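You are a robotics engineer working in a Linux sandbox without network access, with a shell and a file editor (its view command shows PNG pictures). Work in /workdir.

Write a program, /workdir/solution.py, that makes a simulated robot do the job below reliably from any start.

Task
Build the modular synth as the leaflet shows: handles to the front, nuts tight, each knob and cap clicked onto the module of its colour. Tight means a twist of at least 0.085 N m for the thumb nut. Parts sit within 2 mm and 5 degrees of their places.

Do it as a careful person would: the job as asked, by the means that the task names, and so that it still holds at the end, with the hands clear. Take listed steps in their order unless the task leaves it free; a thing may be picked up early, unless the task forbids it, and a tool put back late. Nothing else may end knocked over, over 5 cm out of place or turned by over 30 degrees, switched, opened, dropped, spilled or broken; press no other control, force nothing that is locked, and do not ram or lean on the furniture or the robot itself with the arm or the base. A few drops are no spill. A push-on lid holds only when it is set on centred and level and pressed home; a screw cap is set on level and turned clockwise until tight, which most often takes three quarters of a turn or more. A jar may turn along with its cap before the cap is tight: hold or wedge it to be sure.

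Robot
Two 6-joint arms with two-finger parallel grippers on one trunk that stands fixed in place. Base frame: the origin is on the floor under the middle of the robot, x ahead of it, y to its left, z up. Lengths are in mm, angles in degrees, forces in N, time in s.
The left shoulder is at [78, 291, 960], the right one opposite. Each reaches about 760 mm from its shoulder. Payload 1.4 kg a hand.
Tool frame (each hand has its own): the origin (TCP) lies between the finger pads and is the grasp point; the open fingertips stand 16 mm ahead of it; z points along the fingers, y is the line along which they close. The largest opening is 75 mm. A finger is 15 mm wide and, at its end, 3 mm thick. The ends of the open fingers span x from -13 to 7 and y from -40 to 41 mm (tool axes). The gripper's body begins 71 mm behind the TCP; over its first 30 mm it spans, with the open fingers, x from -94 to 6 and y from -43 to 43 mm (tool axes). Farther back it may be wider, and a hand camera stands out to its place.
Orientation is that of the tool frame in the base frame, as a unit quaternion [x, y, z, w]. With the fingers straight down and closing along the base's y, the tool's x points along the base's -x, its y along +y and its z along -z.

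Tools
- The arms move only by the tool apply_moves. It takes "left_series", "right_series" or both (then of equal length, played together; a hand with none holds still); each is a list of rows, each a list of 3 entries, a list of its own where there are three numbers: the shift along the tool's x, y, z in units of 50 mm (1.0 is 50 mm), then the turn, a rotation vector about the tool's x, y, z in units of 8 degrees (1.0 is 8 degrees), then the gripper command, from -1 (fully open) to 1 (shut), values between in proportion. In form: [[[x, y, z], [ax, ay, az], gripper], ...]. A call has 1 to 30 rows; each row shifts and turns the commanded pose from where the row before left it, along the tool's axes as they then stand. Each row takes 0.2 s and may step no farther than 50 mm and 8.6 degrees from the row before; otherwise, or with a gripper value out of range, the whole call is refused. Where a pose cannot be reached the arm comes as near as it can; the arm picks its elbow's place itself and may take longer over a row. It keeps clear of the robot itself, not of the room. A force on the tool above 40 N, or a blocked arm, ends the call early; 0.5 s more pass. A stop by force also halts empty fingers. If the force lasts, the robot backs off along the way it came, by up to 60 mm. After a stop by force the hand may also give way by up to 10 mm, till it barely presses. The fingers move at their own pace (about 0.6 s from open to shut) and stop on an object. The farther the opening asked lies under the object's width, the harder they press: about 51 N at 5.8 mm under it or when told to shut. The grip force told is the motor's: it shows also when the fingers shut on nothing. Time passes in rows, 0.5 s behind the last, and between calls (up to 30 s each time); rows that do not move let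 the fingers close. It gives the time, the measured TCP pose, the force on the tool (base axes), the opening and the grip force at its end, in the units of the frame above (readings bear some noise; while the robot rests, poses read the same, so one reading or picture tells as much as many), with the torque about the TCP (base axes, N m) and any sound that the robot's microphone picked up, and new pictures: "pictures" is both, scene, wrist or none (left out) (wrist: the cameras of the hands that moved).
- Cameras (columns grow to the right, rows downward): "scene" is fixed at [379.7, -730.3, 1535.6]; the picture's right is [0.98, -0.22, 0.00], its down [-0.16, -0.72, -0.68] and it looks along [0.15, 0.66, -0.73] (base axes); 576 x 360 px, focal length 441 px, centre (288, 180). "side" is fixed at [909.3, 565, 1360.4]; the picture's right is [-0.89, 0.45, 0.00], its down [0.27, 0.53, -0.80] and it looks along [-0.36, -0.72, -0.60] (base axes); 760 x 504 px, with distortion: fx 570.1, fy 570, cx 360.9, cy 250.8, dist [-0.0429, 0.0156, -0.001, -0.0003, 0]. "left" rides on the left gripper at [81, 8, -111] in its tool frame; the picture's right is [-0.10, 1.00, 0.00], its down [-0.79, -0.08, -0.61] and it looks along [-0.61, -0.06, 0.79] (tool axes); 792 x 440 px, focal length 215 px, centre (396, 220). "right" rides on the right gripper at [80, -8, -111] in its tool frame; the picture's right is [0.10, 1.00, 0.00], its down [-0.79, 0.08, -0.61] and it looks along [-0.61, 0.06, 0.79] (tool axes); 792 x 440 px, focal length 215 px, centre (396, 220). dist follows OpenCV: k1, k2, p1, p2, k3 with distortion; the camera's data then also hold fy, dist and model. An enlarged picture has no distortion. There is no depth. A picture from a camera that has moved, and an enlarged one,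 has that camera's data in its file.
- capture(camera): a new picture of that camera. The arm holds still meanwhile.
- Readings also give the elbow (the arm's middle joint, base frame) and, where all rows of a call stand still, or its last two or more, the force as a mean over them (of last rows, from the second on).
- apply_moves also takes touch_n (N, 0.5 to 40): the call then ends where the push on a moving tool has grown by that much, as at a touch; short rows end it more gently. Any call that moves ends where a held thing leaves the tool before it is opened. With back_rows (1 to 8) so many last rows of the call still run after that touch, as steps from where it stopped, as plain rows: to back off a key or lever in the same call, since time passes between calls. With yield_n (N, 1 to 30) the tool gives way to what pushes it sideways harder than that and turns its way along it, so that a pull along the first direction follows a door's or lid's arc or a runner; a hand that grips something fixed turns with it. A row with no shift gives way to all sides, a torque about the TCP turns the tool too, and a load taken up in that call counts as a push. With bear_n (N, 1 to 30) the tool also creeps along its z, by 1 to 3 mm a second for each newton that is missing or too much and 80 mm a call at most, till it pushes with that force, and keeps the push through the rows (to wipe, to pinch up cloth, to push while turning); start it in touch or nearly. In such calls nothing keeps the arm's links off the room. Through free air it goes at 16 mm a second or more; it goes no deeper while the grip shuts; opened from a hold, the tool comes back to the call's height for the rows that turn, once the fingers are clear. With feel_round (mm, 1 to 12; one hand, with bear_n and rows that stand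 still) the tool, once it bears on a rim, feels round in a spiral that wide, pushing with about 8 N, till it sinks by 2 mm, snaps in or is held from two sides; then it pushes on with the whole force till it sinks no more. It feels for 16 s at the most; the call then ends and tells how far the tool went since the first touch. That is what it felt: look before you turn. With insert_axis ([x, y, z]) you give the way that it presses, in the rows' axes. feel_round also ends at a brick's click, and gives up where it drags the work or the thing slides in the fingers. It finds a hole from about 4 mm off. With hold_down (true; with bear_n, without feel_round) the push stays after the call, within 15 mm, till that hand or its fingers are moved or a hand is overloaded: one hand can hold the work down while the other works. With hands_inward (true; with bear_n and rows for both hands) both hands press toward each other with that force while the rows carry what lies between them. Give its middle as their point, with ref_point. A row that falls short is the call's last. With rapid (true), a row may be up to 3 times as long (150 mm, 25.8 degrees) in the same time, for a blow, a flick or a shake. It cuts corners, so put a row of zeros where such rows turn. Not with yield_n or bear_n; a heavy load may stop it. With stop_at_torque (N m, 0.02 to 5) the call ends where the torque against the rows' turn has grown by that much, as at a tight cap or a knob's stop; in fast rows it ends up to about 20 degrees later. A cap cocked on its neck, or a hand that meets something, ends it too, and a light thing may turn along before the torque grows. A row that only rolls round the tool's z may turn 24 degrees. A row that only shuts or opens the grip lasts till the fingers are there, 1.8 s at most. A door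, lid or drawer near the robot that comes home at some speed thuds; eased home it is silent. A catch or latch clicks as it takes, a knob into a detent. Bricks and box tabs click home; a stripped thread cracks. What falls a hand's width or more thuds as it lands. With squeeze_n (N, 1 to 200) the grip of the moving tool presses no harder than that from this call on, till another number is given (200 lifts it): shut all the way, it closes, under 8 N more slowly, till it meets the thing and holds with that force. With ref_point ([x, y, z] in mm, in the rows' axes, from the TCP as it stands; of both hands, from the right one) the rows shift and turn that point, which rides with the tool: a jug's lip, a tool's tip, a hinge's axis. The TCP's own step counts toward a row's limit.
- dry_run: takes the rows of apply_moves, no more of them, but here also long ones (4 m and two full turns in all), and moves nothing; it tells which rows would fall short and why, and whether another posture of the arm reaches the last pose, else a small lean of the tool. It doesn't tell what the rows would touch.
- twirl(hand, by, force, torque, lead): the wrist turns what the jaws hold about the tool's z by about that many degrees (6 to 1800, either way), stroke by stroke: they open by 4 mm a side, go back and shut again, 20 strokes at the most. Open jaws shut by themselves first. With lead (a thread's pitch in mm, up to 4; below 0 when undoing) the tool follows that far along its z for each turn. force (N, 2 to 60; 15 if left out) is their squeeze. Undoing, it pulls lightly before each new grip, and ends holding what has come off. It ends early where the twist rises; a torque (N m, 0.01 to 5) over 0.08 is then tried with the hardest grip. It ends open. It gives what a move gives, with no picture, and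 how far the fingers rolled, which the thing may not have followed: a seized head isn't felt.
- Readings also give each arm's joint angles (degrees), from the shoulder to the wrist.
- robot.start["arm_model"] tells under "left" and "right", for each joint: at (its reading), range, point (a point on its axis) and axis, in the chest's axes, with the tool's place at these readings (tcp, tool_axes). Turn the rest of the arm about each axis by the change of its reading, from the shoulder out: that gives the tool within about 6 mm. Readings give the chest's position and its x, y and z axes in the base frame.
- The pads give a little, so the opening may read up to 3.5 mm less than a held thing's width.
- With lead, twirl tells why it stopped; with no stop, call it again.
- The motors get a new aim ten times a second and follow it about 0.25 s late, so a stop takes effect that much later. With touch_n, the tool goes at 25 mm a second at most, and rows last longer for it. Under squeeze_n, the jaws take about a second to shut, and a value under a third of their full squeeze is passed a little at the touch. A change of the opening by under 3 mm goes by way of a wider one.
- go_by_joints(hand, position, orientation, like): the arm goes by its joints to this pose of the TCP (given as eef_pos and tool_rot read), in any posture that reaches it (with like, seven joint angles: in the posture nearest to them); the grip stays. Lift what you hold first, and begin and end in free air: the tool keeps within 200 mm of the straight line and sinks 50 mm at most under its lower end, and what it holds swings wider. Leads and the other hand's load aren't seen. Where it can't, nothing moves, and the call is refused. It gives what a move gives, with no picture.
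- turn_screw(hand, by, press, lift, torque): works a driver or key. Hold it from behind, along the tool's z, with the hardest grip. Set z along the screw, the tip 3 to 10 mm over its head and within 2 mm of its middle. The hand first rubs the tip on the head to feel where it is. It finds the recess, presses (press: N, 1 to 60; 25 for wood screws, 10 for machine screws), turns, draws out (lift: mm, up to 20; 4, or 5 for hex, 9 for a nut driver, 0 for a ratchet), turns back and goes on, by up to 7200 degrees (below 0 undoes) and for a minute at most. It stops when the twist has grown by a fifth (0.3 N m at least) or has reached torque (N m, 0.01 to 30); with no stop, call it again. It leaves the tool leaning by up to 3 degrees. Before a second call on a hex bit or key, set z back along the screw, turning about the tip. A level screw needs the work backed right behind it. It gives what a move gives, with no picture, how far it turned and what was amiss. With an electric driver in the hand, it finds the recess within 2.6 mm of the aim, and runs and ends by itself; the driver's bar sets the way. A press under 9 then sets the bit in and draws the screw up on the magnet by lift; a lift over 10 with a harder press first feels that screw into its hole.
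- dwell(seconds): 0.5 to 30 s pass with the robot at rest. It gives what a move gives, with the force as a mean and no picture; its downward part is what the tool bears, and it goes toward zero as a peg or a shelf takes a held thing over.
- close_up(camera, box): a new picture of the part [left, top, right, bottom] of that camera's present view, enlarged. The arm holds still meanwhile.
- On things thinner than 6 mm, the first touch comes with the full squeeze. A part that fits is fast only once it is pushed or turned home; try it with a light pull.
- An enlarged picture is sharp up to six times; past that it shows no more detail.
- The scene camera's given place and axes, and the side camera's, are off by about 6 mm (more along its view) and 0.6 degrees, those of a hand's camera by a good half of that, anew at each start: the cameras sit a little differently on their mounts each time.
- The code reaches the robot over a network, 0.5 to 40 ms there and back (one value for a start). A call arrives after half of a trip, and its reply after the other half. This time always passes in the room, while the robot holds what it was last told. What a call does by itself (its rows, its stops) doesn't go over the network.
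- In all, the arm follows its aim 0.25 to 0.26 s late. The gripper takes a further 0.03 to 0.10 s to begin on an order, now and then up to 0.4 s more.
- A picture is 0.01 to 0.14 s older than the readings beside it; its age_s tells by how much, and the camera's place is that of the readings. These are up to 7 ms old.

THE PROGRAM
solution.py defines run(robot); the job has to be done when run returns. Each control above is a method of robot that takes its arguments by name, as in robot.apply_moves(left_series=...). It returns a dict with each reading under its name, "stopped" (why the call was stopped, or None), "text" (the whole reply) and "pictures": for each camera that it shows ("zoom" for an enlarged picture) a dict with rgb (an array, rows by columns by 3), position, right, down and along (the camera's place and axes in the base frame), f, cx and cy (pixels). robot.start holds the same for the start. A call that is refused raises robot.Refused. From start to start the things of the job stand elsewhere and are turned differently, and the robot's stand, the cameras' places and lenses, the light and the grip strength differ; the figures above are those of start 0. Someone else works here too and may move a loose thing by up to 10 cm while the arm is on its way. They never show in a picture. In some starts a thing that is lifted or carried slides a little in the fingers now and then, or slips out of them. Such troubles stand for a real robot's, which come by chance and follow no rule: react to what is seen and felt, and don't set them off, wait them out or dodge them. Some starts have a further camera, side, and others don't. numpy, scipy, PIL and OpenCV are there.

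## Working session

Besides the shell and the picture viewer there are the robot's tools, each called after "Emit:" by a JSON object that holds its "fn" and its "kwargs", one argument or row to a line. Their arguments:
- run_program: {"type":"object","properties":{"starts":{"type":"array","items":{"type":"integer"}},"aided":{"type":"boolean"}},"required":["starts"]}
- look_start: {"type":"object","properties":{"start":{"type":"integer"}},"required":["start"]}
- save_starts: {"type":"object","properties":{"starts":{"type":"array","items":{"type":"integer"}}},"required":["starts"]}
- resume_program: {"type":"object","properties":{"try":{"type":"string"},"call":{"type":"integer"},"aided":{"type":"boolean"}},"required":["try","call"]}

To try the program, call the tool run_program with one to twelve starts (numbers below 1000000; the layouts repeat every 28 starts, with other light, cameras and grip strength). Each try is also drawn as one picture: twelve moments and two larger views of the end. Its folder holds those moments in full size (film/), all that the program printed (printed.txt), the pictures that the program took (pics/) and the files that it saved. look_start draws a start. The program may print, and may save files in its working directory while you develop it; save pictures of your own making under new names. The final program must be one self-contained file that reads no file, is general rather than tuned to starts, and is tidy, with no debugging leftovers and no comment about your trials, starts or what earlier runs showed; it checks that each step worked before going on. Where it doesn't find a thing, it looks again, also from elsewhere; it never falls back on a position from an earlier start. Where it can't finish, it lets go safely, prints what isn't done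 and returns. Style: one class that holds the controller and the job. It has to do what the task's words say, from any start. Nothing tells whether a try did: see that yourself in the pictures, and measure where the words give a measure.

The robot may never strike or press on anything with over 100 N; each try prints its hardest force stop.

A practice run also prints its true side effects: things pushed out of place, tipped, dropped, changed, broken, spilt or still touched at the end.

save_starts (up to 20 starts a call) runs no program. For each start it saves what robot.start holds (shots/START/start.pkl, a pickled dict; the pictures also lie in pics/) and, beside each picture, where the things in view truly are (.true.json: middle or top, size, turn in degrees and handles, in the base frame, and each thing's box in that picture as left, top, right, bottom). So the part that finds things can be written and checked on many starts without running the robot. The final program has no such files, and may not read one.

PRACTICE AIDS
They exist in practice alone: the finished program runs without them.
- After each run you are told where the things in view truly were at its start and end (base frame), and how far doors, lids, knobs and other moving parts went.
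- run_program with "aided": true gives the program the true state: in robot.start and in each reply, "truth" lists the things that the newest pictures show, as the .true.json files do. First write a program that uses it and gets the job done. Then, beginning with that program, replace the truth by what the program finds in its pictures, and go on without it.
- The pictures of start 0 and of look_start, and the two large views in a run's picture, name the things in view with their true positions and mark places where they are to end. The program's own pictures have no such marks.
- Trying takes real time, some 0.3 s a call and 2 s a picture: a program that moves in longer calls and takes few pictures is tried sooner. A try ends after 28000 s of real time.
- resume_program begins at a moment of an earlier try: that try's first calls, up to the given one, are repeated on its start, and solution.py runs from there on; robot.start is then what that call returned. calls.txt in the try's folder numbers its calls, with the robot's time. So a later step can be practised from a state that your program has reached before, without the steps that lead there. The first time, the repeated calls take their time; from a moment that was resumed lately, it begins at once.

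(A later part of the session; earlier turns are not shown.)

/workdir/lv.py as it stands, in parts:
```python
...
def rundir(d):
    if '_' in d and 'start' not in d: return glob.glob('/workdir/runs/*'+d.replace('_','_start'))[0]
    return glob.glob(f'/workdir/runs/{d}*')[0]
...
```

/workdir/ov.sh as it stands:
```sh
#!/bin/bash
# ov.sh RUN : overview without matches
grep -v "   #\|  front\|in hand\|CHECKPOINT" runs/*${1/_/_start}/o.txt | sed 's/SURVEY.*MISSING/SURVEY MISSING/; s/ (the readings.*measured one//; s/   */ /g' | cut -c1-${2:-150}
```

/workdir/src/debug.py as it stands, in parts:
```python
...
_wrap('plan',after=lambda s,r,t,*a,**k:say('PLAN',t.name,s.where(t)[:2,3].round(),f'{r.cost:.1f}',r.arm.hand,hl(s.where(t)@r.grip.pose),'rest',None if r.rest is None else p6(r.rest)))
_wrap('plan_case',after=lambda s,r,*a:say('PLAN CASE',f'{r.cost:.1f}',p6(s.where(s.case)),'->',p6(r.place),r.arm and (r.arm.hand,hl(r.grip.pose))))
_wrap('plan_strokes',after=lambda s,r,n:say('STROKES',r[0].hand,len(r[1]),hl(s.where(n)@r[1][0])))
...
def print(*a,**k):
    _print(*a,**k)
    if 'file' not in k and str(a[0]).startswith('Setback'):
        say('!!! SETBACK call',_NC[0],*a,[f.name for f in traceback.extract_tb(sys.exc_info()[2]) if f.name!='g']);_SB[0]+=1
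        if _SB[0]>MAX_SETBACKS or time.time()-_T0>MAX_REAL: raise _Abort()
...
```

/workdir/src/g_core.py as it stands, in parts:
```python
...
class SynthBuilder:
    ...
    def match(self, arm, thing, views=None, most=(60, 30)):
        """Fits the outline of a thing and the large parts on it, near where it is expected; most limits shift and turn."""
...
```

Emit:
{"fn": "run_program", "kwargs": {
  "starts": [29,32,33]
}}

```text
start 29: the program ran to its end; ended at 1713 s after 1488 calls; force stops 0; side effects: none; picture: runs/023_start29/film.png
truly, at the start (base frame, mm): synth case middle [662.0, 105.0, 770.0], turned -83.0 degrees; power board middle [515.0, 68.0, 747.0], turned -95.0 degrees; oscillator module middle [670.0, 381.0, 763.0], turned -117.0 degrees; filter module middle [674.0, -194.0, 763.0], turned -76.0 degrees; envelope module middle [697.0, 281.0, 763.0], turned -88.0 degrees; mixer module middle [674.0, -87.0, 763.0], turned -92.0 degrees; thumb nut middle [426.0, -16.0, 747.0], turned 89.0 degrees; thumb nut middle [589.0, 301.0, 747.0], turned 80.0 degrees; thumb nut middle [490.0, 205.0, 747.0], turned 59.0 degrees; thumb nut middle [467.0, 244.0, 747.0], turned -158.0 degrees; knob middle [493.0, -79.0, 748.0], turned -94.0 degrees; knob middle [456.0, -82.0, 748.0], turned -70.0 degrees; knob middle [559.0, -185.0, 748.0], turned -73.0 degrees; knob middle [543.0, 373.0, 748.0], turned -72.0 degrees; knob middle [571.0, 261.0, 748.0], turned -83.0 degrees; knob middle [533.0, -100.0, 748.0], turned -67.0 degrees
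truly, at the end (base frame, mm): synth case middle [513.0, 75.0, 770.0], turned -76.0 degrees; power board middle [513.0, 75.0, 758.0], turned -77.0 degrees; oscillator module middle [495.0, 148.0, 790.0], turned -77.0 degrees; filter module middle [507.0, 99.0, 790.0], turned -77.0 degrees; envelope module middle [519.0, 50.0, 790.0], turned -77.0 degrees; mixer module middle [532.0, 1.0, 790.0], turned -77.0 degrees; thumb nut middle [555.0, 164.0, 801.0], turned 80.0 degrees; thumb nut middle [590.0, 15.0, 801.0], turned -32.0 degrees; thumb nut middle [579.0, 65.0, 801.0], turned 36.0 degrees; thumb nut middle [567.0, 114.0, 801.0], turned 140.0 degrees; knob middle [483.0, 146.0, 804.0], turned -95.0 degrees; knob middle [520.0, 155.0, 804.0], turned -101.0 degrees; knob middle [559.0, -185.0, 748.0], turned -73.0 degrees; knob middle [532.0, 105.0, 804.0], turned -119.0 degrees; knob middle [571.0, 261.0, 748.0], turned -83.0 degrees; knob middle [533.0, -100.0, 748.0], turned -67.0 degrees
Setback: the yellow module is not seen where it was expected.
Setback: the blue knob is not seen where it was expected.
Setback: the blue knob is not on its seat.

start 32: the program ran to its end; ended at 1602 s after 1247 calls; force stops 0; side effects: none; picture: runs/023_start32/film.png
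truly, at the start (base frame, mm): synth case middle [607.0, -88.0, 770.0], turned -92.0 degrees; power board middle [412.0, -42.0, 747.0], turned 125.0 degrees; oscillator module middle [612.0, 190.0, 763.0], turned -86.0 degrees; filter module middle [541.0, -357.0, 763.0], turned -98.0 degrees; envelope module middle [587.0, 104.0, 763.0], turned -86.0 degrees; mixer module middle [536.0, -247.0, 763.0], turned -89.0 degrees; thumb nut middle [359.0, -205.0, 747.0], turned 114.0 degrees; thumb nut middle [400.0, 239.0, 747.0], turned 56.0 degrees; thumb nut middle [422.0, 194.0, 747.0], turned 95.0 degrees; thumb nut middle [415.0, 122.0, 747.0], turned 89.0 degrees; knob middle [498.0, -177.0, 748.0], turned -120.0 degrees; knob middle [331.0, -278.0, 748.0], turned -95.0 degrees; knob middle [421.0, -172.0, 748.0], turned -84.0 degrees; knob middle [455.0, 240.0, 748.0], turned -114.0 degrees; knob middle [451.0, 124.0, 748.0], turned -129.0 degrees; knob middle [433.0, -269.0, 748.0], turned -78.0 degrees
truly, at the end (base frame, mm): synth case middle [407.0, -50.0, 770.0], turned -98.0 degrees; power board middle [408.0, -49.0, 758.0], turned 82.0 degrees; oscillator module middle [418.0, 26.0, 790.0], turned -98.0 degrees; filter module middle [410.0, -25.0, 790.0], turned -98.0 degrees; envelope module middle [403.0, -75.0, 790.0], turned -98.0 degrees; mixer module middle [397.0, -126.0, 790.0], turned -98.0 degrees; thumb nut middle [458.0, -133.0, 801.0], turned 97.0 degrees; thumb nut middle [464.0, -83.0, 801.0], turned -5.0 degrees; thumb nut middle [478.0, 18.0, 801.0], turned 33.0 degrees; thumb nut middle [471.0, -33.0, 801.0], turned 28.0 degrees; knob middle [406.0, 28.0, 804.0], turned -84.0 degrees; knob middle [444.0, 22.0, 804.0], turned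 -58.0 degrees; knob middle [436.0, -28.0, 804.0], turned -62.0 degrees; knob middle [455.0, 240.0, 748.0], turned -114.0 degrees; knob middle [451.0, 124.0, 748.0], turned -129.0 degrees; knob middle [433.0, -269.0, 748.0], turned -78.0 degrees
Setback: the white module is not seen where it was expected.
Setback: the right arm was stopped: stopped in row 14 (right hand): the held thing left the tool; the commanded pose is now the measured one.
Setback: the right arm was stopped: stopped in row 14 (right hand): the held thing left the tool; the commanded pose is now the measured one.
Setback: the right arm was stopped: stopped in row 14 (right hand): the held thing left the tool; the commanded pose is now the measured one.
Setback: the blue knob is not on its seat.

start 33: the program ran to its end; ended at 1726 s after 1306 calls; force stops 0; side effects: sy envelope is still touched; sy nut3 is still touched; picture: runs/023_start33/film.png
truly, at the start (base frame, mm): synth case middle [672.0, -62.0, 770.0], turned -97.0 degrees; power board middle [498.0, -71.0, 747.0], turned -62.0 degrees; oscillator module middle [735.0, 201.0, 763.0], turned -65.0 degrees; filter module middle [669.0, -349.0, 763.0], turned -83.0 degrees; envelope module middle [669.0, 107.0, 763.0], turned -87.0 degrees; mixer module middle [682.0, -243.0, 763.0], turned -86.0 degrees; thumb nut middle [499.0, -233.0, 747.0], turned 111.0 degrees; thumb nut middle [480.0, 180.0, 747.0], turned 67.0 degrees; thumb nut middle [508.0, 114.0, 747.0], turned -4.0 degrees; thumb nut middle [475.0, 92.0, 747.0], turned 98.0 degrees; knob middle [433.0, -227.0, 748.0], turned -65.0 degrees; knob middle [558.0, -318.0, 748.0], turned -128.0 degrees; knob middle [547.0, -267.0, 748.0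], turned -124.0 degrees; knob middle [569.0, 139.0, 748.0], turned -95.0 degrees; knob middle [516.0, 57.0, 748.0], turned 153.0 degrees; knob middle [498.0, -193.0, 748.0], turned -115.0 degrees
truly, at the end (base frame, mm): synth case middle [493.0, -56.0, 770.0], turned -102.0 degrees; power board middle [493.0, -56.0, 758.0], turned -102.0 degrees; oscillator module middle [510.0, 18.0, 790.0], turned -102.0 degrees; filter module middle [499.0, -32.0, 790.0], turned -102.0 degrees; envelope module middle [488.0, -81.0, 790.0], turned -102.0 degrees; mixer module middle [477.0, -131.0, 790.0], turned -102.0 degrees; thumb nut middle [536.0, -144.0, 801.0], turned 46.0 degrees; thumb nut middle [569.0, 5.0, 801.0], turned -45.0 degrees; thumb nut middle [558.0, -45.0, 801.0], turned -51.0 degrees; thumb nut middle [547.0, -94.0, 801.0], turned 55.0 degrees; knob middle [535.0, 12.0, 804.0], turned -46.0 degrees; knob middle [498.0, 20.0, 804.0], turned -95.0 degrees; knob middle [547.0, -267.0, 748.0], turned -124.0 degrees; knob middle [569.0, 139.0, 748.0], turned -95.0 degrees; knob middle [536.0, -213.0, 748.0], turned 123.0 degrees; knob middle [498.0, -193.0, 748.0], turned -115.0 degrees
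Setback: the right arm was stopped: stopped in row 12 (right hand): the held thing left the tool; the commanded pose is now the measured one.
Setback: the right arm was stopped: stopped in row 12 (right hand): the held thing left the tool; the commanded pose is now the measured one.
Setback: the right arm was stopped: stopped in row 11 (right hand): the held thing left the tool; the commanded pose is now the measured one.
```

```bash
cd /workdir; ./ov.sh 023_29 170 | awk '$1>=400' | grep -v "PLAN nut" | head -150
```

```text
413 lowered 4.7 [-0.4 -0.3] r [481. -20. 818.] h13 l32 F [-2.5, 0.0, 9.5] Tz -0.07 w 13.7 elb 87.0
413 misfit [0.4 8.8]
422 lowered 7.4 [ 0.2 -0.3] r [482. -20. 821.] h12 l31 F [-2.9, -1.7, 7.0] Tz -0.02 w 13.8 elb 85.0
422 misfit [0.3 9.3]
440 lowered -0.3 [-1.8 -0.9] r [481. -20. 813.] h13 l29 F [-8.7, -5.6, 4.9] Tz -0.02 w 13.8 elb 83.0
440 misfit [1.3 3. ]
446 misfit [0.7 0.1]
446 misfit [0.7 0.1]
446 === MOUNT nut [61.25 76.5 ]
469 grasped nut l [426. -18. 761.] h-45 l20 F [2.0, -2.7, 2.8] Tz 0.02 w 13.0 elb 80.0
488 lowered 2.0 [-0.4 0.4] l [553. 155. 817.] h-18 l20 F [2.4, 0.0, 13.5] Tz -0.06 w 13.0 elb 62.0
488 misfit [0.5 3.1]
497 STROKES left 9 [554. 152. 816.] h42 l24
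510 misfit [0.7 4. ]
519 stroke 0.06 [-8.9 1.9 -0.3] w 14.1 z 4.0 case [512.8 66. 12.7] l [555. 151. 818.] h41 l24 F [-7.7, 4.4, 1.5] Tz -0.02 w 25.7 elb 54.0
526 stroke 0.08 [-2.5 0.1 2.2] w 14.1 z 3.8 case [512.2 66. 12.8] l [554. 151. 817.] h42 l24 F [-7.5, 4.0, 0.6] Tz -0.04 w 26.0 elb 54.0
533 stroke 0.08 [-8.4 1.5 0.1] w 12.8 z 3.5 case [512. 65.8 12.8] l [555. 151. 818.] h42 l23 F [-7.5, 2.9, 0.7] Tz -0.03 w 26.0 elb 53.0
539 stroke 0.06 [-7.4 1.6 -0.4] w 14.5 z 3.3 case [512. 65.7 12.8] l [551. 149. 816.] h42 l23 F [-7.5, 3.4, -0.1] Tz -0.04 w 26.0 elb 54.0
547 stroke 0.04 [-7.7 2.2 0.4] w 13.6 z 3.1 case [511.8 65.5 12.9] l [552. 149. 817.] h42 l23 F [-9.3, 3.1, 0.7] Tz 0.01 w 26.3 elb 54.0
554 stroke 0.07 [-7.5 2.8 0.1] w 14.0 z 2.9 case [511.6 65.6 13.1] l [550. 149. 816.] h42 l23 F [-7.6, 4.2, 0.0] Tz -0.07 w 26.3 elb 55.0
561 stroke 0.08 [-7.1 1. -0.4] w 13.2 z 2.8 case [511.6 65.6 13. ] l [550. 150. 815.] h43 l23 F [-2.9, 1.7, 1.0] Tz -0.01 w 26.3 elb 54.0
568 stroke 0.06 [-6.8 2.6 0.2] w 14.2 z 2.6 case [511.5 65.5 13.1] l [549. 149. 815.] h42 l23 F [-7.3, 3.6, -0.2] Tz -0.03 w 26.3 elb 55.0
575 stroke 0.1 [-1.6 1. 2.2] w 13.4 z 2.3 case [511.5 65.6 13.3] l [550. 149. 816.] h42 l23 F [-7.9, 3.1, -0.2] Tz 0.01 w 26.4 elb 55.0
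582 stroke 0.06 [-8.8 2.2 1.9] w 14.0 z 2.1 case [511.6 65.6 13.2] l [550. 149. 815.] h43 l23 F [-7.5, 3.6, 0.1] Tz -0.04 w 26.0 elb 55.0
590 stroke 0.06 [-7.2 2.3 0.8] w 13.6 z 1.9 case [511.6 65.6 13.3] l [549. 149. 815.] h42 l23 F [-7.5, 3.7, -0.1] Tz -0.03 w 26.4 elb 56.0
596 stroke 0.07 [-8.5 1.9 0.4] w 14.0 z 1.7 case [511.7 65.6 13.3] l [552. 149. 815.] h43 l23 F [-8.4, 3.3, 0.7] Tz -0.05 w 26.1 elb 54.0
604 stroke 0.08 [-8.3 1.8 1.6] w 13.1 z 1.5 case [511.6 65.6 13.5] l [551. 149. 815.] h43 l23 F [-8.3, 4.3, -0.3] Tz -0.06 w 26.2 elb 55.0
611 stroke 0.07 [-7.5 1.8 -0.7] w 14.1 z 1.3 case [511.7 65.7 13.5] l [550. 149. 814.] h43 l23 F [-8.4, 4.3, 0.9] Tz -0.02 w 26.0 elb 55.0
618 stroke 0.07 [-1.7 2.2 1.3] w 13.5 z 1.0 case [511.8 65.7 13.6] l [550. 149. 814.] h44 l23 F [1.2, -0.2, 0.7] Tz -0.03 w 26.4 elb 55.0
626 stroke 0.06 [-8.3 2. 0.6] w 14.4 z 0.7 case [512. 65.6 13.6] l [551. 149. 814.] h43 l23 F [-8.4, 2.8, 1.6] Tz -0.07 w 26.4 elb 56.0
632 stroke 0.05 [-8.7 2.1 0.3] w 13.6 z 0.6 case [512.1 65.7 13.6] l [552. 149. 814.] h43 l23 F [-7.9, 3.0, -0.6] Tz -0.03 w 26.5 elb 54.0
639 stroke 0.07 [-7.6 1.3 1.4] w 14.0 z 0.2 case [512.1 65.8 13.7] l [551. 149. 814.] h43 l23 F [-8.1, 4.1, 0.0] Tz -0.06 w 26.0 elb 55.0
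646 stroke 0.18 [-7.9 1.6 -0.3] w 14.0 z -0.0 case [512. 65.7 13.8] l [550. 150. 813.] h44 l23 F [-7.1, 4.5, -0.2] Tz -0.03 w 25.8 elb 55.0
653 stroke 0.19 [-8.1 1.2 -0.1] w 13.9 z -0.2 case [512. 65.6 13.8] l [550. 149. 814.] h43 l23 F [-7.1, 3.6, 0.2] Tz -0.06 w 26.1 elb 56.0
661 stroke 0.2 [-2.2 0.3 1.8] w 13.8 z -0.2 case [512. 65.8 13.8] l [550. 151. 813.] h42 l23 F [-7.5, 4.1, 0.7] Tz -0.04 w 26.0 elb 55.0
666 misfit [ 0.5 -0.6]
666 misfit [ 0.5 -0.6]
666 === MOUNT red knob [26.2 0. ]
666 PLAN red knob [454. -88.] 4.5 left [451. -89. 759.] h15 l32 rest None
666 PLAN red knob [492. -86.] 6.3 right [493. -87. 760.] h105 l16 rest [436. -52. 740.4 0. 0. 0. ]
675 grasped red knob l [453. -91. 759.] h15 l32 F [3.8, -5.8, 4.4] Tz 0.03 w 17.6 elb 47.0
686 lowered 8.4 [0.1 0.3] l [519. 146. 823.] h-18 l33 F [-3.8, 1.1, 9.1] Tz -0.03 w 17.6 elb 97.0
686 misfit [0.3 9.3]
698 HEARD snap
698 lowered -0.6 [-0.8 0.4] l [518. 147. 814.] h-17 l33 F [-2.7, 0.0, 11.5] Tz 0.0 w 17.6 elb 98.0
698 misfit [0.7 0.5]
703 misfit [0.8 0.8]
703 misfit [0.8 0.8]
703 === MOUNT red knob [-11.8 0. ]
703 PLAN red knob [493. -86.] 6.5 right [490. -88. 759.] h45 l36 rest None
722 grasped red knob r [490. -88. 760.] h45 l36 F [0.3, -0.8, 0.1] Tz -0.06 w 17.7 elb 105.0
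737 HEARD snap
737 lowered -0.5 [-0.4 0.2] r [481. 136. 816.] h43 l36 F [3.1, 2.0, 8.7] Tz 0.07 w 17.7 elb 52.0
737 misfit [0. 0.4]
742 misfit [0.2 0.1]
742 misfit [0.2 0.1]
742 === MOUNT nut [ 61.25 -76.5 ]
763 grasped nut l [588. 295. 761.] h0 l37 F [0.1, 0.0, 2.2] Tz -0.03 w 13.4 elb 89.0
773 lowered 7.0 [1.2 0.8] l [589. 7. 821.] h-33 l36 F [4.5, -2.5, 6.7] Tz 0.04 w 13.3 elb 49.0
773 misfit [1.3 7.3]
780 lowered 3.3 [-0.6 0.8] l [587. 7. 818.] h-33 l37 F [-6.1, 5.4, 9.2] Tz -0.08 w 13.3 elb 51.0
780 misfit [1.3 4.5]
788 STROKES left 6 [584. 5. 817.] h12 l44
797 misfit [1.4 4.6]
805 stroke 0.11 [-8. 3.3 -0.3] w 14.4 z 4.6 case [513.4 66.4 12.6] l [584. 2. 819.] h12 l45 F [-6.6, 5.1, 1.4] Tz -0.07 w 26.1 elb 51.0
812 stroke 0.05 [-7. 3.9 1.7] w 13.1 z 4.5 case [512.7 66.9 12.6] l [583. 3. 817.] h12 l45 F [-7.8, 6.2, 1.3] Tz -0.06 w 26.1 elb 52.0
819 stroke 0.09 [-1.2 1.1 4.6] w 14.2 z 4.2 case [512.5 67.1 12.6] l [582. 4. 816.] h13 l45 F [-7.7, 5.6, 1.5] Tz -0.05 w 26.0 elb 52.0
825 stroke 0.08 [-0.8 -0.3 2.9] w 13.6 z 3.8 case [512.7 67.1 12.7] l [583. 4. 816.] h12 l45 F [-7.7, 6.5, 0.7] Tz -0.08 w 25.9 elb 52.0
832 stroke 0.08 [ 2.1 -1.5 2.1] w 12.9 z 3.7 case [512.6 67.1 12.7] l [583. 4. 815.] h12 l45 F [-8.3, 6.1, 0.8] Tz -0.06 w 26.2 elb 52.0
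838 stroke 0.06 [ 5.4 -1.6 2.9] w 14.2 z 3.5 case [512.5 67. 12.7] l [583. 4. 816.] h12 l45 F [-7.1, 7.2, 0.5] Tz -0.06 w 26.5 elb 51.0
845 stroke 0.09 [-7.4 2.4 0.3] w 12.9 z 3.3 case [512.4 66.9 12.8] l [582. 5. 816.] h12 l45 F [-8.3, 6.9, 1.5] Tz -0.04 w 26.3 elb 52.0
852 stroke 0.07 [-4.9 1.5 2. ] w 13.4 z 3.3 case [512.4 67. 12.9] l [583. 4. 816.] h13 l45 F [-6.4, 6.9, 1.1] Tz -0.07 w 25.7 elb 50.0
858 stroke 0.1 [-8.5 2.5 0.1] w 14.0 z 2.9 case [512.4 67.1 12.9] l [583. 5. 815.] h12 l45 F [-7.8, 6.4, 1.2] Tz -0.07 w 26.0 elb 52.0
865 stroke 0.08 [-7.9 3.6 2.1] w 13.1 z 2.8 case [512.5 67. 12.9] l [583. 4. 814.] h13 l44 F [-5.2, 4.6, 0.2] Tz -0.06 w 26.3 elb 50.0
872 stroke 0.1 [-3. 1.8 1.2] w 14.1 z 2.8 case [512.5 66.7 12.9] l [583. 3. 816.] h12 l45 F [-8.8, 7.1, 1.7] Tz -0.06 w 26.2 elb 52.0
879 stroke 0.07 [-8.6 3.6 3.5] w 13.3 z 2.7 case [512.4 66.6 13. ] l [583. 3. 813.] h13 l44 F [-7.8, 7.0, 0.2] Tz -0.08 w 26.2 elb 51.0
885 stroke 0.1 [-6.8 2.8 0.6] w 14.5 z 2.4 case [512.2 66.9 12.9] l [583. 3. 815.] h12 l44 F [-6.8, 6.6, 0.5] Tz -0.07 w 26.3 elb 51.0
892 stroke 0.06 [-6.7 2.2 -0.4] w 13.4 z 2.3 case [512.3 66.8 13. ] l [582. 3. 814.] h12 l44 F [-8.3, 5.8, 0.4] Tz -0.06 w 26.6 elb 51.0
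898 stroke 0.07 [-8. 3.5 1.1] w 14.1 z 2.0 case [512.3 67. 12.9] l [583. 4. 814.] h12 l44 F [-8.2, 7.2, 0.4] Tz -0.07 w 25.9 elb 51.0
905 stroke 0.06 [ 3.5 -2.4 2.7] w 13.4 z 2.1 case [512.4 66.9 13. ] l [582. 4. 815.] h13 l44 F [-7.9, 6.5, 0.3] Tz -0.06 w 26.7 elb 51.0
912 stroke 0.08 [-9. 2.6 2.3] w 13.8 z 2.0 case [512.2 66.9 13. ] l [583. 4. 814.] h12 l44 F [-7.5, 5.6, 1.0] Tz -0.07 w 25.9 elb 51.0
919 stroke 0.12 [-7.5 4.3 -0.2] w 13.4 z 1.8 case [512.2 66.8 13.1] l [582. 4. 813.] h13 l44 F [-8.0, 6.9, 0.7] Tz -0.03 w 26.3 elb 51.0
926 stroke 0.11 [-7.8 2.6 -0.3] w 14.0 z 1.5 case [512. 66.8 13.2] l [583. 4. 814.] h13 l44 F [-7.5, 6.8, 1.1] Tz -0.05 w 26.2 elb 51.0
932 stroke 0.11 [-8.8 3.7 0.1] w 13.3 z 1.5 case [511.9 67. 13. ] l [582. 3. 814.] h12 l44 F [-7.3, 6.8, 0.4] Tz -0.08 w 26.0 elb 52.0
939 stroke 0.15 [-9. 3.1 0.5] w 13.9 z 1.4 case [512. 66.8 13.1] l [582. 3. 814.] h13 l44 F [-7.2, 5.9, 0.1] Tz -0.06 w 25.6 elb 51.0
946 stroke 0.09 [-4.5 2.3 1.4] w 13.8 z 1.2 case [512. 66.9 13.2] l [581. 5. 813.] h13 l44 F [-3.8, 4.5, 0.8] Tz -0.06 w 25.7 elb 51.0
953 stroke 0.06 [-8.1 3.1 1.1] w 13.2 z 1.1 case [512.2 66.7 13.2] l [583. 2. 814.] h12 l45 F [-7.3, 5.8, 1.7] Tz -0.07 w 26.1 elb 51.0
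960 stroke 0.1 [-2.4 0.7 1.5] w 14.0 z 1.0 case [512. 66.8 13. ] l [581. 4. 813.] h13 l44 F [-7.8, 6.9, 0.8] Tz -0.06 w 26.2 elb 52.0
967 stroke 0.07 [-6.2 3.6 2.9] w 13.1 z 1.0 case [512. 66.6 13.1] l [582. 3. 812.] h12 l44 F [-6.4, 7.3, 1.2] Tz -0.04 w 26.3 elb 51.0
973 stroke 0.08 [-9.5 4.4 2. ] w 14.6 z 0.7 case [512.1 66.8 13. ] l [582. 3. 813.] h12 l45 F [-8.0, 6.6, 1.4] Tz -0.06 w 26.5 elb 51.0
980 stroke 0.13 [-8.5 3.5 0.1] w 13.2 z 0.6 case [511.7 66.9 12.9] l [582. 3. 814.] h12 l45 F [-7.9, 7.1, 0.8] Tz -0.06 w 26.3 elb 51.0
987 stroke 0.11 [-2.6 1.9 2.6] w 14.5 z 0.7 case [511.4 66.9 13. ] l [583. 3. 814.] h13 l45 F [-6.7, 5.9, 1.2] Tz -0.1 w 26.3 elb 52.0
993 stroke 0.09 [-0.6 -0.2 -0.8] w 13.3 z 0.8 case [511.1 66.9 13.2] l [581. 3. 815.] h12 l45 F [-6.4, 6.3, 1.3] Tz -0.04 w 26.4 elb 52.0
1000 stroke 0.07 [1.1 0.7 1.8] w 14.3 z 1.0 case [510.8 66.7 13.3] l [581. 3. 814.] h13 l45 F [-7.5, 6.7, 1.2] Tz -0.07 w 26.1 elb 52.0
1007 stroke 0.16 [-5. 2.6 1.2] w 12.9 z 0.7 case [510.8 66.7 13.3] l [580. 3. 813.] h12 l45 F [-6.2, 6.3, 1.6] Tz -0.05 w 26.0 elb 53.0
1014 stroke 0.16 [-4.7 1. 1.3] w 14.1 z 0.4 case [511. 66.5 13.4] l [581. 3. 812.] h13 l45 F [-7.9, 6.3, 0.0] Tz -0.09 w 25.8 elb 52.0
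1021 stroke 0.12 [-5.7 1.7 -0.8] w 14.2 z -0.1 case [511.1 66.7 13.6] l [581. 4. 810.] h13 l45 F [-7.5, 6.1, 0.6] Tz -0.07 w 25.8 elb 53.0
1028 stroke 0.11 [-6.1 0.5 0. ] w 13.5 z -0.1 case [511.4 66.2 13.7] l [582. 3. 810.] h13 l45 F [-6.8, 5.9, 1.9] Tz -0.04 w 26.5 elb 52.0
1035 stroke 0.13 [-7. 1. -0.7] w 13.9 z -0.1 case [511.7 66.2 13.8] l [582. 4. 811.] h13 l45 F [-7.7, 6.0, 1.5] Tz -0.01 w 25.6 elb 51.0
1042 stroke 0.17 [-5.7 0.4 0.1] w 13.9 z -0.2 case [511.8 66.3 13.7] l [583. 5. 812.] h13 l45 F [-7.5, 6.5, -0.2] Tz -0.07 w 25.9 elb 51.0
1048 stroke 0.17 [-1.3 0. 0.5] w 13.8 z -0.1 case [512. 66.6 13.5] l [581. 5. 812.] h13 l45 F [-7.7, 5.8, 0.1] Tz -0.09 w 25.8 elb 51.0
1055 stroke 0.28 [-5.8 0.4 0.3] w 13.9 z -0.3 case [512. 66.8 13.4] l [581. 5. 811.] h13 l45 F [-7.3, 5.6, 1.2] Tz -0.07 w 26.0 elb 53.0
1060 misfit [ 1.5 -0.1]
1060 misfit [ 1.5 -0.1]
1060 === MOUNT cap [24. 11.]
1060 PLAN cap [456. 337.] 6.2 left [452. 336. 759.] h10 l36 rest None
1060 PLAN cap [ 496. -192.] 4.2 right [ 493. -190. 759.] h-28 l32 rest None
1080 grasped cap r [ 491. -190. 759.] h-29 l32 F [-2.3, 0.3, 2.8] Tz -0.09 w 11.7 elb 104.0
1093 lowered 0.4 [-0.2 -1.1] r [547. 7. 815.] h12 l32 F [-10.2, -7.6, 4.6] Tz 0.02 w 11.7 elb 57.0
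1093 misfit [1.3 2. ]
1095 press (8,) r [547. 7. 815.] h13 l32 F [-4.7, -2.2, 6.9] Tz 0.03 w 11.7 elb 57.0
1096 HEARD snap
1096 press (12,) r [546. 6. 814.] h13 l32 F [-0.7, -1.7, 10.5] Tz 0.01 w 11.7 elb 57.0
1101 misfit [1.8 1.8]
1101 misfit [1.8 1.8]
1101 === MOUNT cap [ -8. -11.]
1101 PLAN cap [456. 337.] 5.9 left [455. 340. 758.] h-80 l32 rest None
1118 grasped cap l [456. 343. 760.] h-80 l32 F [0.5, 0.0, 1.7] Tz 0.01 w 19.2 elb 96.0
1136 HEARD snap
1136 lowered 0.1 [-1.1 1. ] l [523. -15. 816.] h-78 l30 F [2.1, 1.3, 9.2] Tz 0.03 w 19.2 elb 45.0
1136 misfit [1.3 1.1]
1142 misfit [1.4 1.5]
1142 misfit [1.4 1.5]
1142 === MOUNT nut [61.25 25.5 ]
1153 grasped nut l [464. 238. 759.] h0 l24 F [-0.4, 0.3, 1.1] Tz -0.01 w 13.8 elb 111.0
1169 lowered 1.9 [-0.9 0.6] l [563. 107. 814.] h-17 l24 F [-1.5, 0.7, 10.4] Tz 0.05 w 13.9 elb 58.0
1169 misfit [0.5 3.2]
1178 STROKES left 7 [564. 104. 816.] h28 l28
1188 misfit [0.2 4.3]
1197 stroke 0.08 [-8.9 2.3 0.1] w 14.3 z 4.3 case [511.9 65.8 13.1] l [564. 101. 818.] h27 l28 F [-8.9, 4.5, -0.1] Tz -0.01 w 25.8 elb 51.0
1204 stroke 0.08 [-8.2 2.7 1.3] w 14.0 z 4.1 case [511.6 65.9 13.1] l [563. 102. 819.] h28 l28 F [-8.1, 4.6, -0.6] Tz -0.06 w 26.1 elb 51.0
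1211 stroke 0.07 [-8.7 2.2 1.5] w 14.0 z 3.9 case [511.3 65.9 13.2] l [563. 102. 817.] h28 l28 F [-8.6, 5.0, 0.2] Tz -0.08 w 25.9 elb 51.0
1218 stroke 0.07 [-6.7 2.1 0.7] w 14.1 z 3.6 case [511.2 66. 13.3] l [561. 101. 816.] h28 l28 F [-7.4, 3.8, 0.3] Tz -0.06 w 25.9 elb 51.0
1224 stroke 0.08 [-9.6 3.1 0.3] w 14.0 z 3.5 case [511.2 66. 13.3] l [563. 101. 816.] h28 l28 F [-8.0, 4.4, -0.3] Tz -0.03 w 26.3 elb 50.0
1231 stroke 0.09 [-6.6 1.3 0.6] w 14.0 z 3.2 case [511.1 66.2 13.4] l [563. 102. 817.] h28 l28 F [-8.4, 4.7, -0.2] Tz -0.03 w 25.9 elb 52.0
1238 stroke 0.07 [-8.7 1.9 -0.2] w 13.2 z 3.0 case [511.1 66.1 13.4] l [562. 103. 816.] h28 l28 F [-8.6, 5.0, 0.6] Tz -0.05 w 26.4 elb 51.0
1245 stroke 0.06 [-8.5 2.7 0.1] w 13.4 z 2.9 case [511.1 65.9 13.4] l [562. 103. 816.] h29 l27 F [-8.1, 4.0, 0.2] Tz -0.06 w 26.5 elb 50.0
1252 stroke 0.07 [-7.7 2.5 0.4] w 13.2 z 2.6 case [511.4 65.7 13.4] l [563. 102. 817.] h28 l27 F [-7.8, 4.2, -0.1] Tz -0.06 w 26.6 elb 49.0
1258 stroke 0.13 [-7.9 2.3 0.6] w 13.1 z 2.5 case [511.3 65.9 13.6] l [561. 103. 815.] h28 l27 F [-8.6, 4.4, 0.7] Tz -0.02 w 26.3 elb 51.0
1266 stroke 0.07 [-8.1 3. 0.7] w 13.3 z 2.2 case [511.3 65.9 13.6] l [561. 102. 814.] h28 l27 F [-8.5, 5.2, 0.5] Tz -0.03 w 26.1 elb 51.0
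1272 stroke 0.09 [-7.1 2.2 0.2] w 13.3 z 2.1 case [511.3 66. 13.7] l [562. 102. 817.] h28 l27 F [-8.7, 5.1, 0.1] Tz -0.06 w 26.7 elb 51.0
1279 stroke 0.07 [-7.8 2.1 -0.8] w 13.4 z 1.8 case [511.2 66. 13.7] l [562. 102. 815.] h29 l27 F [-8.4, 4.0, 1.1] Tz -0.05 w 26.6 elb 51.0
1286 stroke 0.06 [-9.1 2.4 0.3] w 13.2 z 1.6 case [511.2 66. 13.8] l [562. 103. 815.] h28 l27 F [1.0, 0.3, 1.6] Tz -0.01 w 26.3 elb 51.0
1292 stroke 0.09 [-8.9 2.3 1.6] w 13.3 z 1.4 case [511.2 66. 13.7] l [562. 103. 815.] h28 l28 F [-5.6, 3.0, 1.4] Tz -0.05 w 26.3 elb 51.0
1299 stroke 0.07 [-8.2 2.5 0.1] w 13.4 z 1.4 case [511.3 65.9 13.8] l [564. 102. 815.] h29 l28 F [-8.2, 3.5, 0.1] Tz -0.05 w 26.4 elb 50.0
1306 stroke 0.07 [-4.7 1.2 -0.5] w 13.4 z 1.3 case [511.4 65.7 13.9] l [560. 102. 814.] h29 l27 F [-4.6, 3.6, 0.3] Tz -0.06 w 26.3 elb 52.0
1313 stroke 0.09 [-8.3 2.6 0.5] w 13.3 z 1.2 case [511.4 65.8 14. ] l [561. 101. 814.] h29 l27 F [-8.6, 5.6, 0.6] Tz -0.02 w 26.1 elb 51.0
1320 stroke 0.09 [-3.3 1.4 2.7] w 13.5 z 0.9 case [511.4 65.6 14. ] l [562. 101. 815.] h29 l27 F [-7.2, 3.5, 1.3] Tz -0.04 w 25.9 elb 51.0
1327 stroke 0.09 [-8.2 2.5 1.9] w 13.3 z 0.7 case [511.2 65.7 14. ] l [562. 102. 813.] h29 l28 F [-8.1, 5.1, 0.9] Tz -0.08 w 26.2 elb 51.0
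1334 stroke 0.1 [-5.7 2.1 0.5] w 13.6 z 0.5 case [511.2 65.7 14.1] l [560. 102. 813.] h29 l27 F [-8.9, 5.8, 0.2] Tz -0.06 w 26.4 elb 51.0
```

```bash
cd /workdir; cat > ov.py <<'EOF'
import sys,re
from lv import rundir
# ov.py RUN [t0 [t1]] : one line per step
for run in [a for a in sys.argv[1:] if '_' in a]:
    ts=[float(a) for a in sys.argv[1:] if '_' not in a]+[0,1e9][len([a for a in sys.argv[1:] if '_' not in a]):]
    out=[f'##### {run}'];prev=''
    for l in open(rundir(run)+'/o.txt'):
        m=re.match(r'(\d+) +(.*)',l)
        if not m: out.append('\n'+l.rstrip()[:160]);continue
        t,s=int(m[1]),re.sub(r' +',' ',m[2]).replace('[ ','[').replace('. ',' ').replace('.]',']')
        if not ts[0]<=t<=ts[1]: continue
        g=lambda p:(re.search(p,s) or [0,'?'])[1]
        if s.startswith('==='): out.append(f'\n{t} '+s[4:].replace('MOUNT ','').replace(' module','').split(' [')[0]+':')
        elif s.startswith('grasped'): out.append(f" <{g(r'grasped (.*?) [lr] ').split()[0]} {g(r' ([lr]) ')} {g(r'(h-?\d+ l-?\d+)')} e{g(r'elb (\d+)')}>")
        elif s.startswith('lowered'): out.append(f" v{g(r'lowered (\S+)')}e{g(r'elb (\d+)')}")
        elif s.startswith('misfit'):
            if s!=prev: out.append(s[7:])
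        elif s.startswith('STROKES'): out.append(f" S{s.split()[1][0]}{s.split()[2]}{s.split()[-1]}:")
        elif s.startswith('stroke'): out.append(f" {round(100*float(s.split()[1]))}")
        elif s.startswith('HEARD'): out.append(' '+s[6:].upper())
        elif s.startswith('press'): out.append(' p'+g(r'\((\d+)'))
        elif s.startswith('!!!'): out.append(f"\n  !!! {t} c{g(r'call (\d+)')} "+re.sub(r'stopped in row.*?hand\): |; the commanded.*?one| \(the readings.*?\)|attempt|[\',]','',s.split('Setback: ')[1])[:170])
        elif s.startswith('SURVEY'): out.append(f"\n  {t} survey missing {g(r'MISSING (.*) z')}")
        elif s.startswith(('END','ABORT','NOTE')): out.append(f'\n{t} {s}')
        elif s.startswith('PLAN CASE'): out.append(' '+re.sub(r' 7\d\d\.?\d? -?0\S* -?0\S*','',s[10:])[:70])
        elif 'BAD' in s: out.append('x')
        if not s.startswith('#'): prev=s
    print(re.sub(r'x{6,}',lambda m:f'x{len(m[0])}',''.join(out)))
EOF
cat > lg.sh <<'EOF'
#!/bin/bash
# lg.sh RUN t0 t1 [width]
awk -v a=$2 -v b=$3 '$1>=a && $1<=b' runs/*${1/_/_start}/o.txt | grep -v "CHECKP\|  front\|chart" | sed 's/SURVEY.*MISSING/SURVEY MISSING/; s/   */ /g; s/\[ /[/g' | cut -c1-${4:-110}
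EOF
chmod +x lg.sh; python ov.py 023_29 023_32 023_33
```

```text
##### 023_29x51
  58 survey missing []
58 CASE: 52.0 [662.3 98.3 6.1] -> [510 60 6.1] ('left', '[-34 109 53] h-0 l28') <board l h-6 l16 e57> v-2.5e89 <case l h6 l28 e55>x
113 board: <board l h16 l16 e86> v-0.0e58[0.7 0.3][0.6 0.1]
149 red: <red l h-28 l32 e48> v5.6e109[2.1 9.7] v8.3e107[1.1 10.7] v-0.5e107[1 1.8][0.6 0.1]
208 blue: <blue r h13 l28 e56> v-0.1e58[0.5 1 ][0.3 0.1]
248 yellow: <yellow l h2 l32 e53> v4.9e83[0.5 8.5]x v4.2e77xxx
  !!! 311 c420 the yellow module is not seen where it was expected [ mount insert track]xxx v-1.1e113
  338 survey missing []
338 yellow: <yellow l h15 l17 e98> v0.7e63[1 1.6][0.6 0.1]
372 white: <white r h-3 l32 e41> v4.7e87[0.4 8.8] v7.4e85[0.3 9.3] v-0.3e83x[1.3 3 ][0.7 0.1]
446 nut: <nut l h-45 l20 e80> v2.0e62[0.5 3.1] Sl9l24:[0.7 4 ] 6 8 8 6 4 7 8 6 10 6 6 7 8 7 7 6 5 7 18 19 20[0.5 -0.6]
666 red knob: <red l h15 l32 e47> v8.4e97[0.3 9.3] SNAP v-0.6e98[0.7 0.5][0.8 0.8]
703 red knob: <red r h45 l36 e105> SNAP v-0.5e52[0 0.4][0.2 0.1]
742 nut: <nut l h0 l37 e89> v7.0e49[1.3 7.3] v3.3e51[1.3 4.5] Sl6l44:[1.4 4.6] 11 5 9 8 8 6 9 7 10 8 10 7 10 6 7 6 8 12 11 11 15 9 6 10 7 8 13 11 9 7 16 16 12 11 13 17 17 28[1.5 -0.1]
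1060 cap: <cap r h-29 l32 e104> v0.4e57[1.3 2 ] p8 SNAP p12[1.8 1.8]
1101 cap: <cap l h-80 l32 e96> SNAP v0.1e45[1.3 1.1][1.4 1.5]
1142 nut: <nut l h0 l24 e111> v1.9e58[0.5 3.2] Sl7l28:[0.2 4.3] 8 8 7 7 8 9 7 6 7 13 7 9 7 6 9 7 7 9 9 9 10 7 12 15 16 13 29[0.4 -0.1]
1380 nut: <nut l h-75 l32 e95> v3.0e60[0.9 3.5] Sl6l36:[0.4 4.1] 9 10 11 8 4 9 10 7 6 10 10 6 6 6 7 8 9 9 8 6 6 6 11 6 10 3 9 6 10 12 14 17 25[0.6 -0.2]
1630 blue knob: <blue l h15 l17 e71> SNAP v-1.5e56xxx
  !!! 1659 c1426 the blue knob is not seen where it was expected [ mount insert track] POP v-0.8e97
  1676 survey missing []
1676 blue knob: <blue l h0 l16 e96> SNAP v-1.4e59[1.1 -1.1]xx
  !!! 1713 c1488 the blue knob is not on its seat [ mount inspect]
1713 ABORT
1713 END calls 1488 real 2745
##### 023_32x50
  55 survey missing []
55 CASE: 24.8 [601.1 -82.8 -1.4] -> [390 -40 -1.4] ('right', '[-32 -109 53] h-0 <board l h-55 l12 e68> v-1.5e124 <red r h-0 l12 e82> v0.9e112 <blue r h15 l12 e107> v-0.8e122 <case r h-1 l16 e54>
165 board: <board l h-0 l12 e124> v0.4e66[0.7 0.4][0.3 0.1]
203 red: <red l h4 l16 e62> v0.9e100[0.7 1.4][0.4 0.1]
231 blue: <blue r h-8 l12 e88> v-0.1e92[0.8 0.8][0.7 0 ]
272 yellow: <yellow l h4 l16 e59> v0.1e76[1.2 0.5][0.7 0 ]
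315 white:xxx
  !!! 327 c398 the white module is not seen where it was expected [ mount fetch pick grasp straddle track]x
  335 survey missing []
335 white: <white r h2 l12 e62> v-0.4e115[0.9 0.5][0.5 0.1]
368 nut: <nut l h-15 l12 e110> v4.0e57[0.4 4.4] Sl11l16:[0.9 4.6] 3 3 8 6 5 9 6 8 9 8 6 10 7 4 21 21 22[0.7 0.6]
550 red knob: <red r h-0 l16 e142> SNAP v-0.5e68[0.2 0.5][0.4 0.9]
589 red knob: <red r h15 l12 e112> SNAP v-0.1e71[0.5 0.7][0.5 1 ]
617 nut: <nut r h-0 l12 e127> v4.2e87[0.5 4.4] Sr11l12:xxx[0.1 4.2] 4 4 5 6 8 5 9 7 8 9 3 6 4 9 21 22 22[0.1 0.2]
795 cap: <cap r h-9 l20 e139> v1.1e106[0.9 1.9] p8 SNAP p12[1.2 1.7]
827 cap: <cap l h20 l24 e80> v0.8e52[0.8 1.9] p8 p12 SNAP p17[1.1 1.5]
866 nut: <nut l h-30 l20 e114> v3.5e62[0.7 4.2] Sr11l12:xxx[0.3 4.4] 5 5 6 6 11 5 7 5 6 9 8 5 4 4 4
  !!! 1036 c899 the right arm was stopped: the held thing left the tool [ mount tighten stroke move send insist]
  1044 survey missing []
1044 nut: Sr11l13:xxx[0.5 0.6] 8 5 11 11 12 11 9 10 12 11 14 14 12
  !!! 1161 c967 the right arm was stopped: the held thing left the tool [ mount tighten stroke move send insist]
  1168 survey missing []
1168 nut: Sr11l13:xxx[0.4 0.5] 9 9 8 8 2 3 5 0 -1 2 3 5 9 8 7 4 5 4 6
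  !!! 1325 c1049 the right arm was stopped: the held thing left the tool [ mount tighten stroke move send insist]
  1333 survey missing []
1333 nut: Sr11l12:xxx[0.5 0.5] 17 18 18[0.5 0.4]
1375 nut: <nut l h-15 l24 e133> v3.1e57[0.3 4 ] Sr11l12:[0.3 4.6] 5 4 7 4 5 9 9 5 4 7 9 8 8 7 18 22 17[0.3 0.5]
1569 blue knob: <blue r h15 l12 e121> SNAP v-1.1e76[0.1 0.3]xx
  !!! 1602 c1247 the blue knob is not on its seat [ mount inspect]
1602 ABORT
1602 END calls 1247 real 2378
##### 023_33x44
  62 survey missing []
62 CASE: 46.6 [670.1 -55.9 -6.5] -> [494 -40 -6.5] ('right', '[-34 -109 52] h-0 <board r h28 l12 e61> v0.3e91 <yellow r h45 l28 e52> v-1.9e96 <case r h-6 l32 e55>
154 board: <board r h-15 l12 e91>x v-0.0e61[0.4 0.4][0.2 0.1]
185 red: <red l h26 l48 e49> v0.2e122 <red l h-14 l13 e69> v1.0e66[1.2 1.5][0.4 0.1]
253 blue: <blue r h7 l24 e50> v3.7e79[0.9 7.8] v0.0e78[0.7 2.4][0.4 0 ]
314 yellow: <yellow l h3 l29 e41>x v4.3e71[0.8 8.3] v0.2e69[0.5 2.7][0.6 0 ]
375 white: <white r h5 l28 e52> v-0.3e109x[1.9 2.1][0.6 0.1]
418 nut: <nut l h-15 l32 e118> v5.0e60[3.9 6.7] v2.7e61[0.3 3.8] Sl6l36:[0.5 4.2] 9 10 7 7 11 10 10 9 7 13 10 11 7 7 7 10 10 14 10 11 12 10 7 9 10 11 10 8 7 14 12 27 13 11 19 19 15[0.6 -0.3]
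733 red knob: <red r h15 l28 e126> SNAP v-0.9e58[0.6 0.3][0.5 0.5]
771 red knob: <red r h-0 l24 e83> SNAP v-0.5e61[0.4 0.5][0.6 0.5]
801 nut: <nut r h15 l16 e91> v3.0e63[0.3 4.1] Sr11l20:[0.2 4.3] 6 8 5 7 2 7 8 6 9 6 8 7 7 7 9 16 17 18 22[0 0.1]
1020 cap: <cap r h-21 l32 e100> v0.4e94[1.1 1.6] p8 SNAP p12[1.5 1.5]
1053 cap: <cap l h-28 l40 e114> SNAP v-0.4e53x[2.9 2.3] POP v8.1e52[6.8 10 ] v-0.1e52[0.6 1.7][0.3 2.9]
1111 nut: <nut l h-30 l36 e108> v1.8e58[0.2 3.5] Sr6l32:[0.6 4.6] 7 9 11 10 8 8 9 10 5 6 11 10 12 13 9 10 7 7 8 9 6 11 10 6 8 7 10 7 12 16 23 25[0.6 0.5]
1371 nut: <nut l h-45 l40 e117>x v2.5e55[0.6 3.9] Sr8l28:[0.3 4.5] 7 7 9 5 10 9 8 9 13 8 11 9 6 6 8 7 11 7 12 5 10 8 25 9 7
  !!! 1621 c1234 the right arm was stopped: the held thing left the tool [ mount tighten stroke move send insist]
  1628 survey missing []
1628 nut: Sr8l24:[0.4 0.3]
  !!! 1644 c1255 the right arm was stopped: the held thing left the tool [ mount tighten stroke move send insist]
  1651 survey missing []
1651 nut: Sr8l24:[0.6 0.4] 5 6 6 5 12 4 8 9
  !!! 1726 c1306 the right arm was stopped: the held thing left the tool [ mount tighten stroke move send insist]
1726 ABORT
1726 END calls 1306 real 2777
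```

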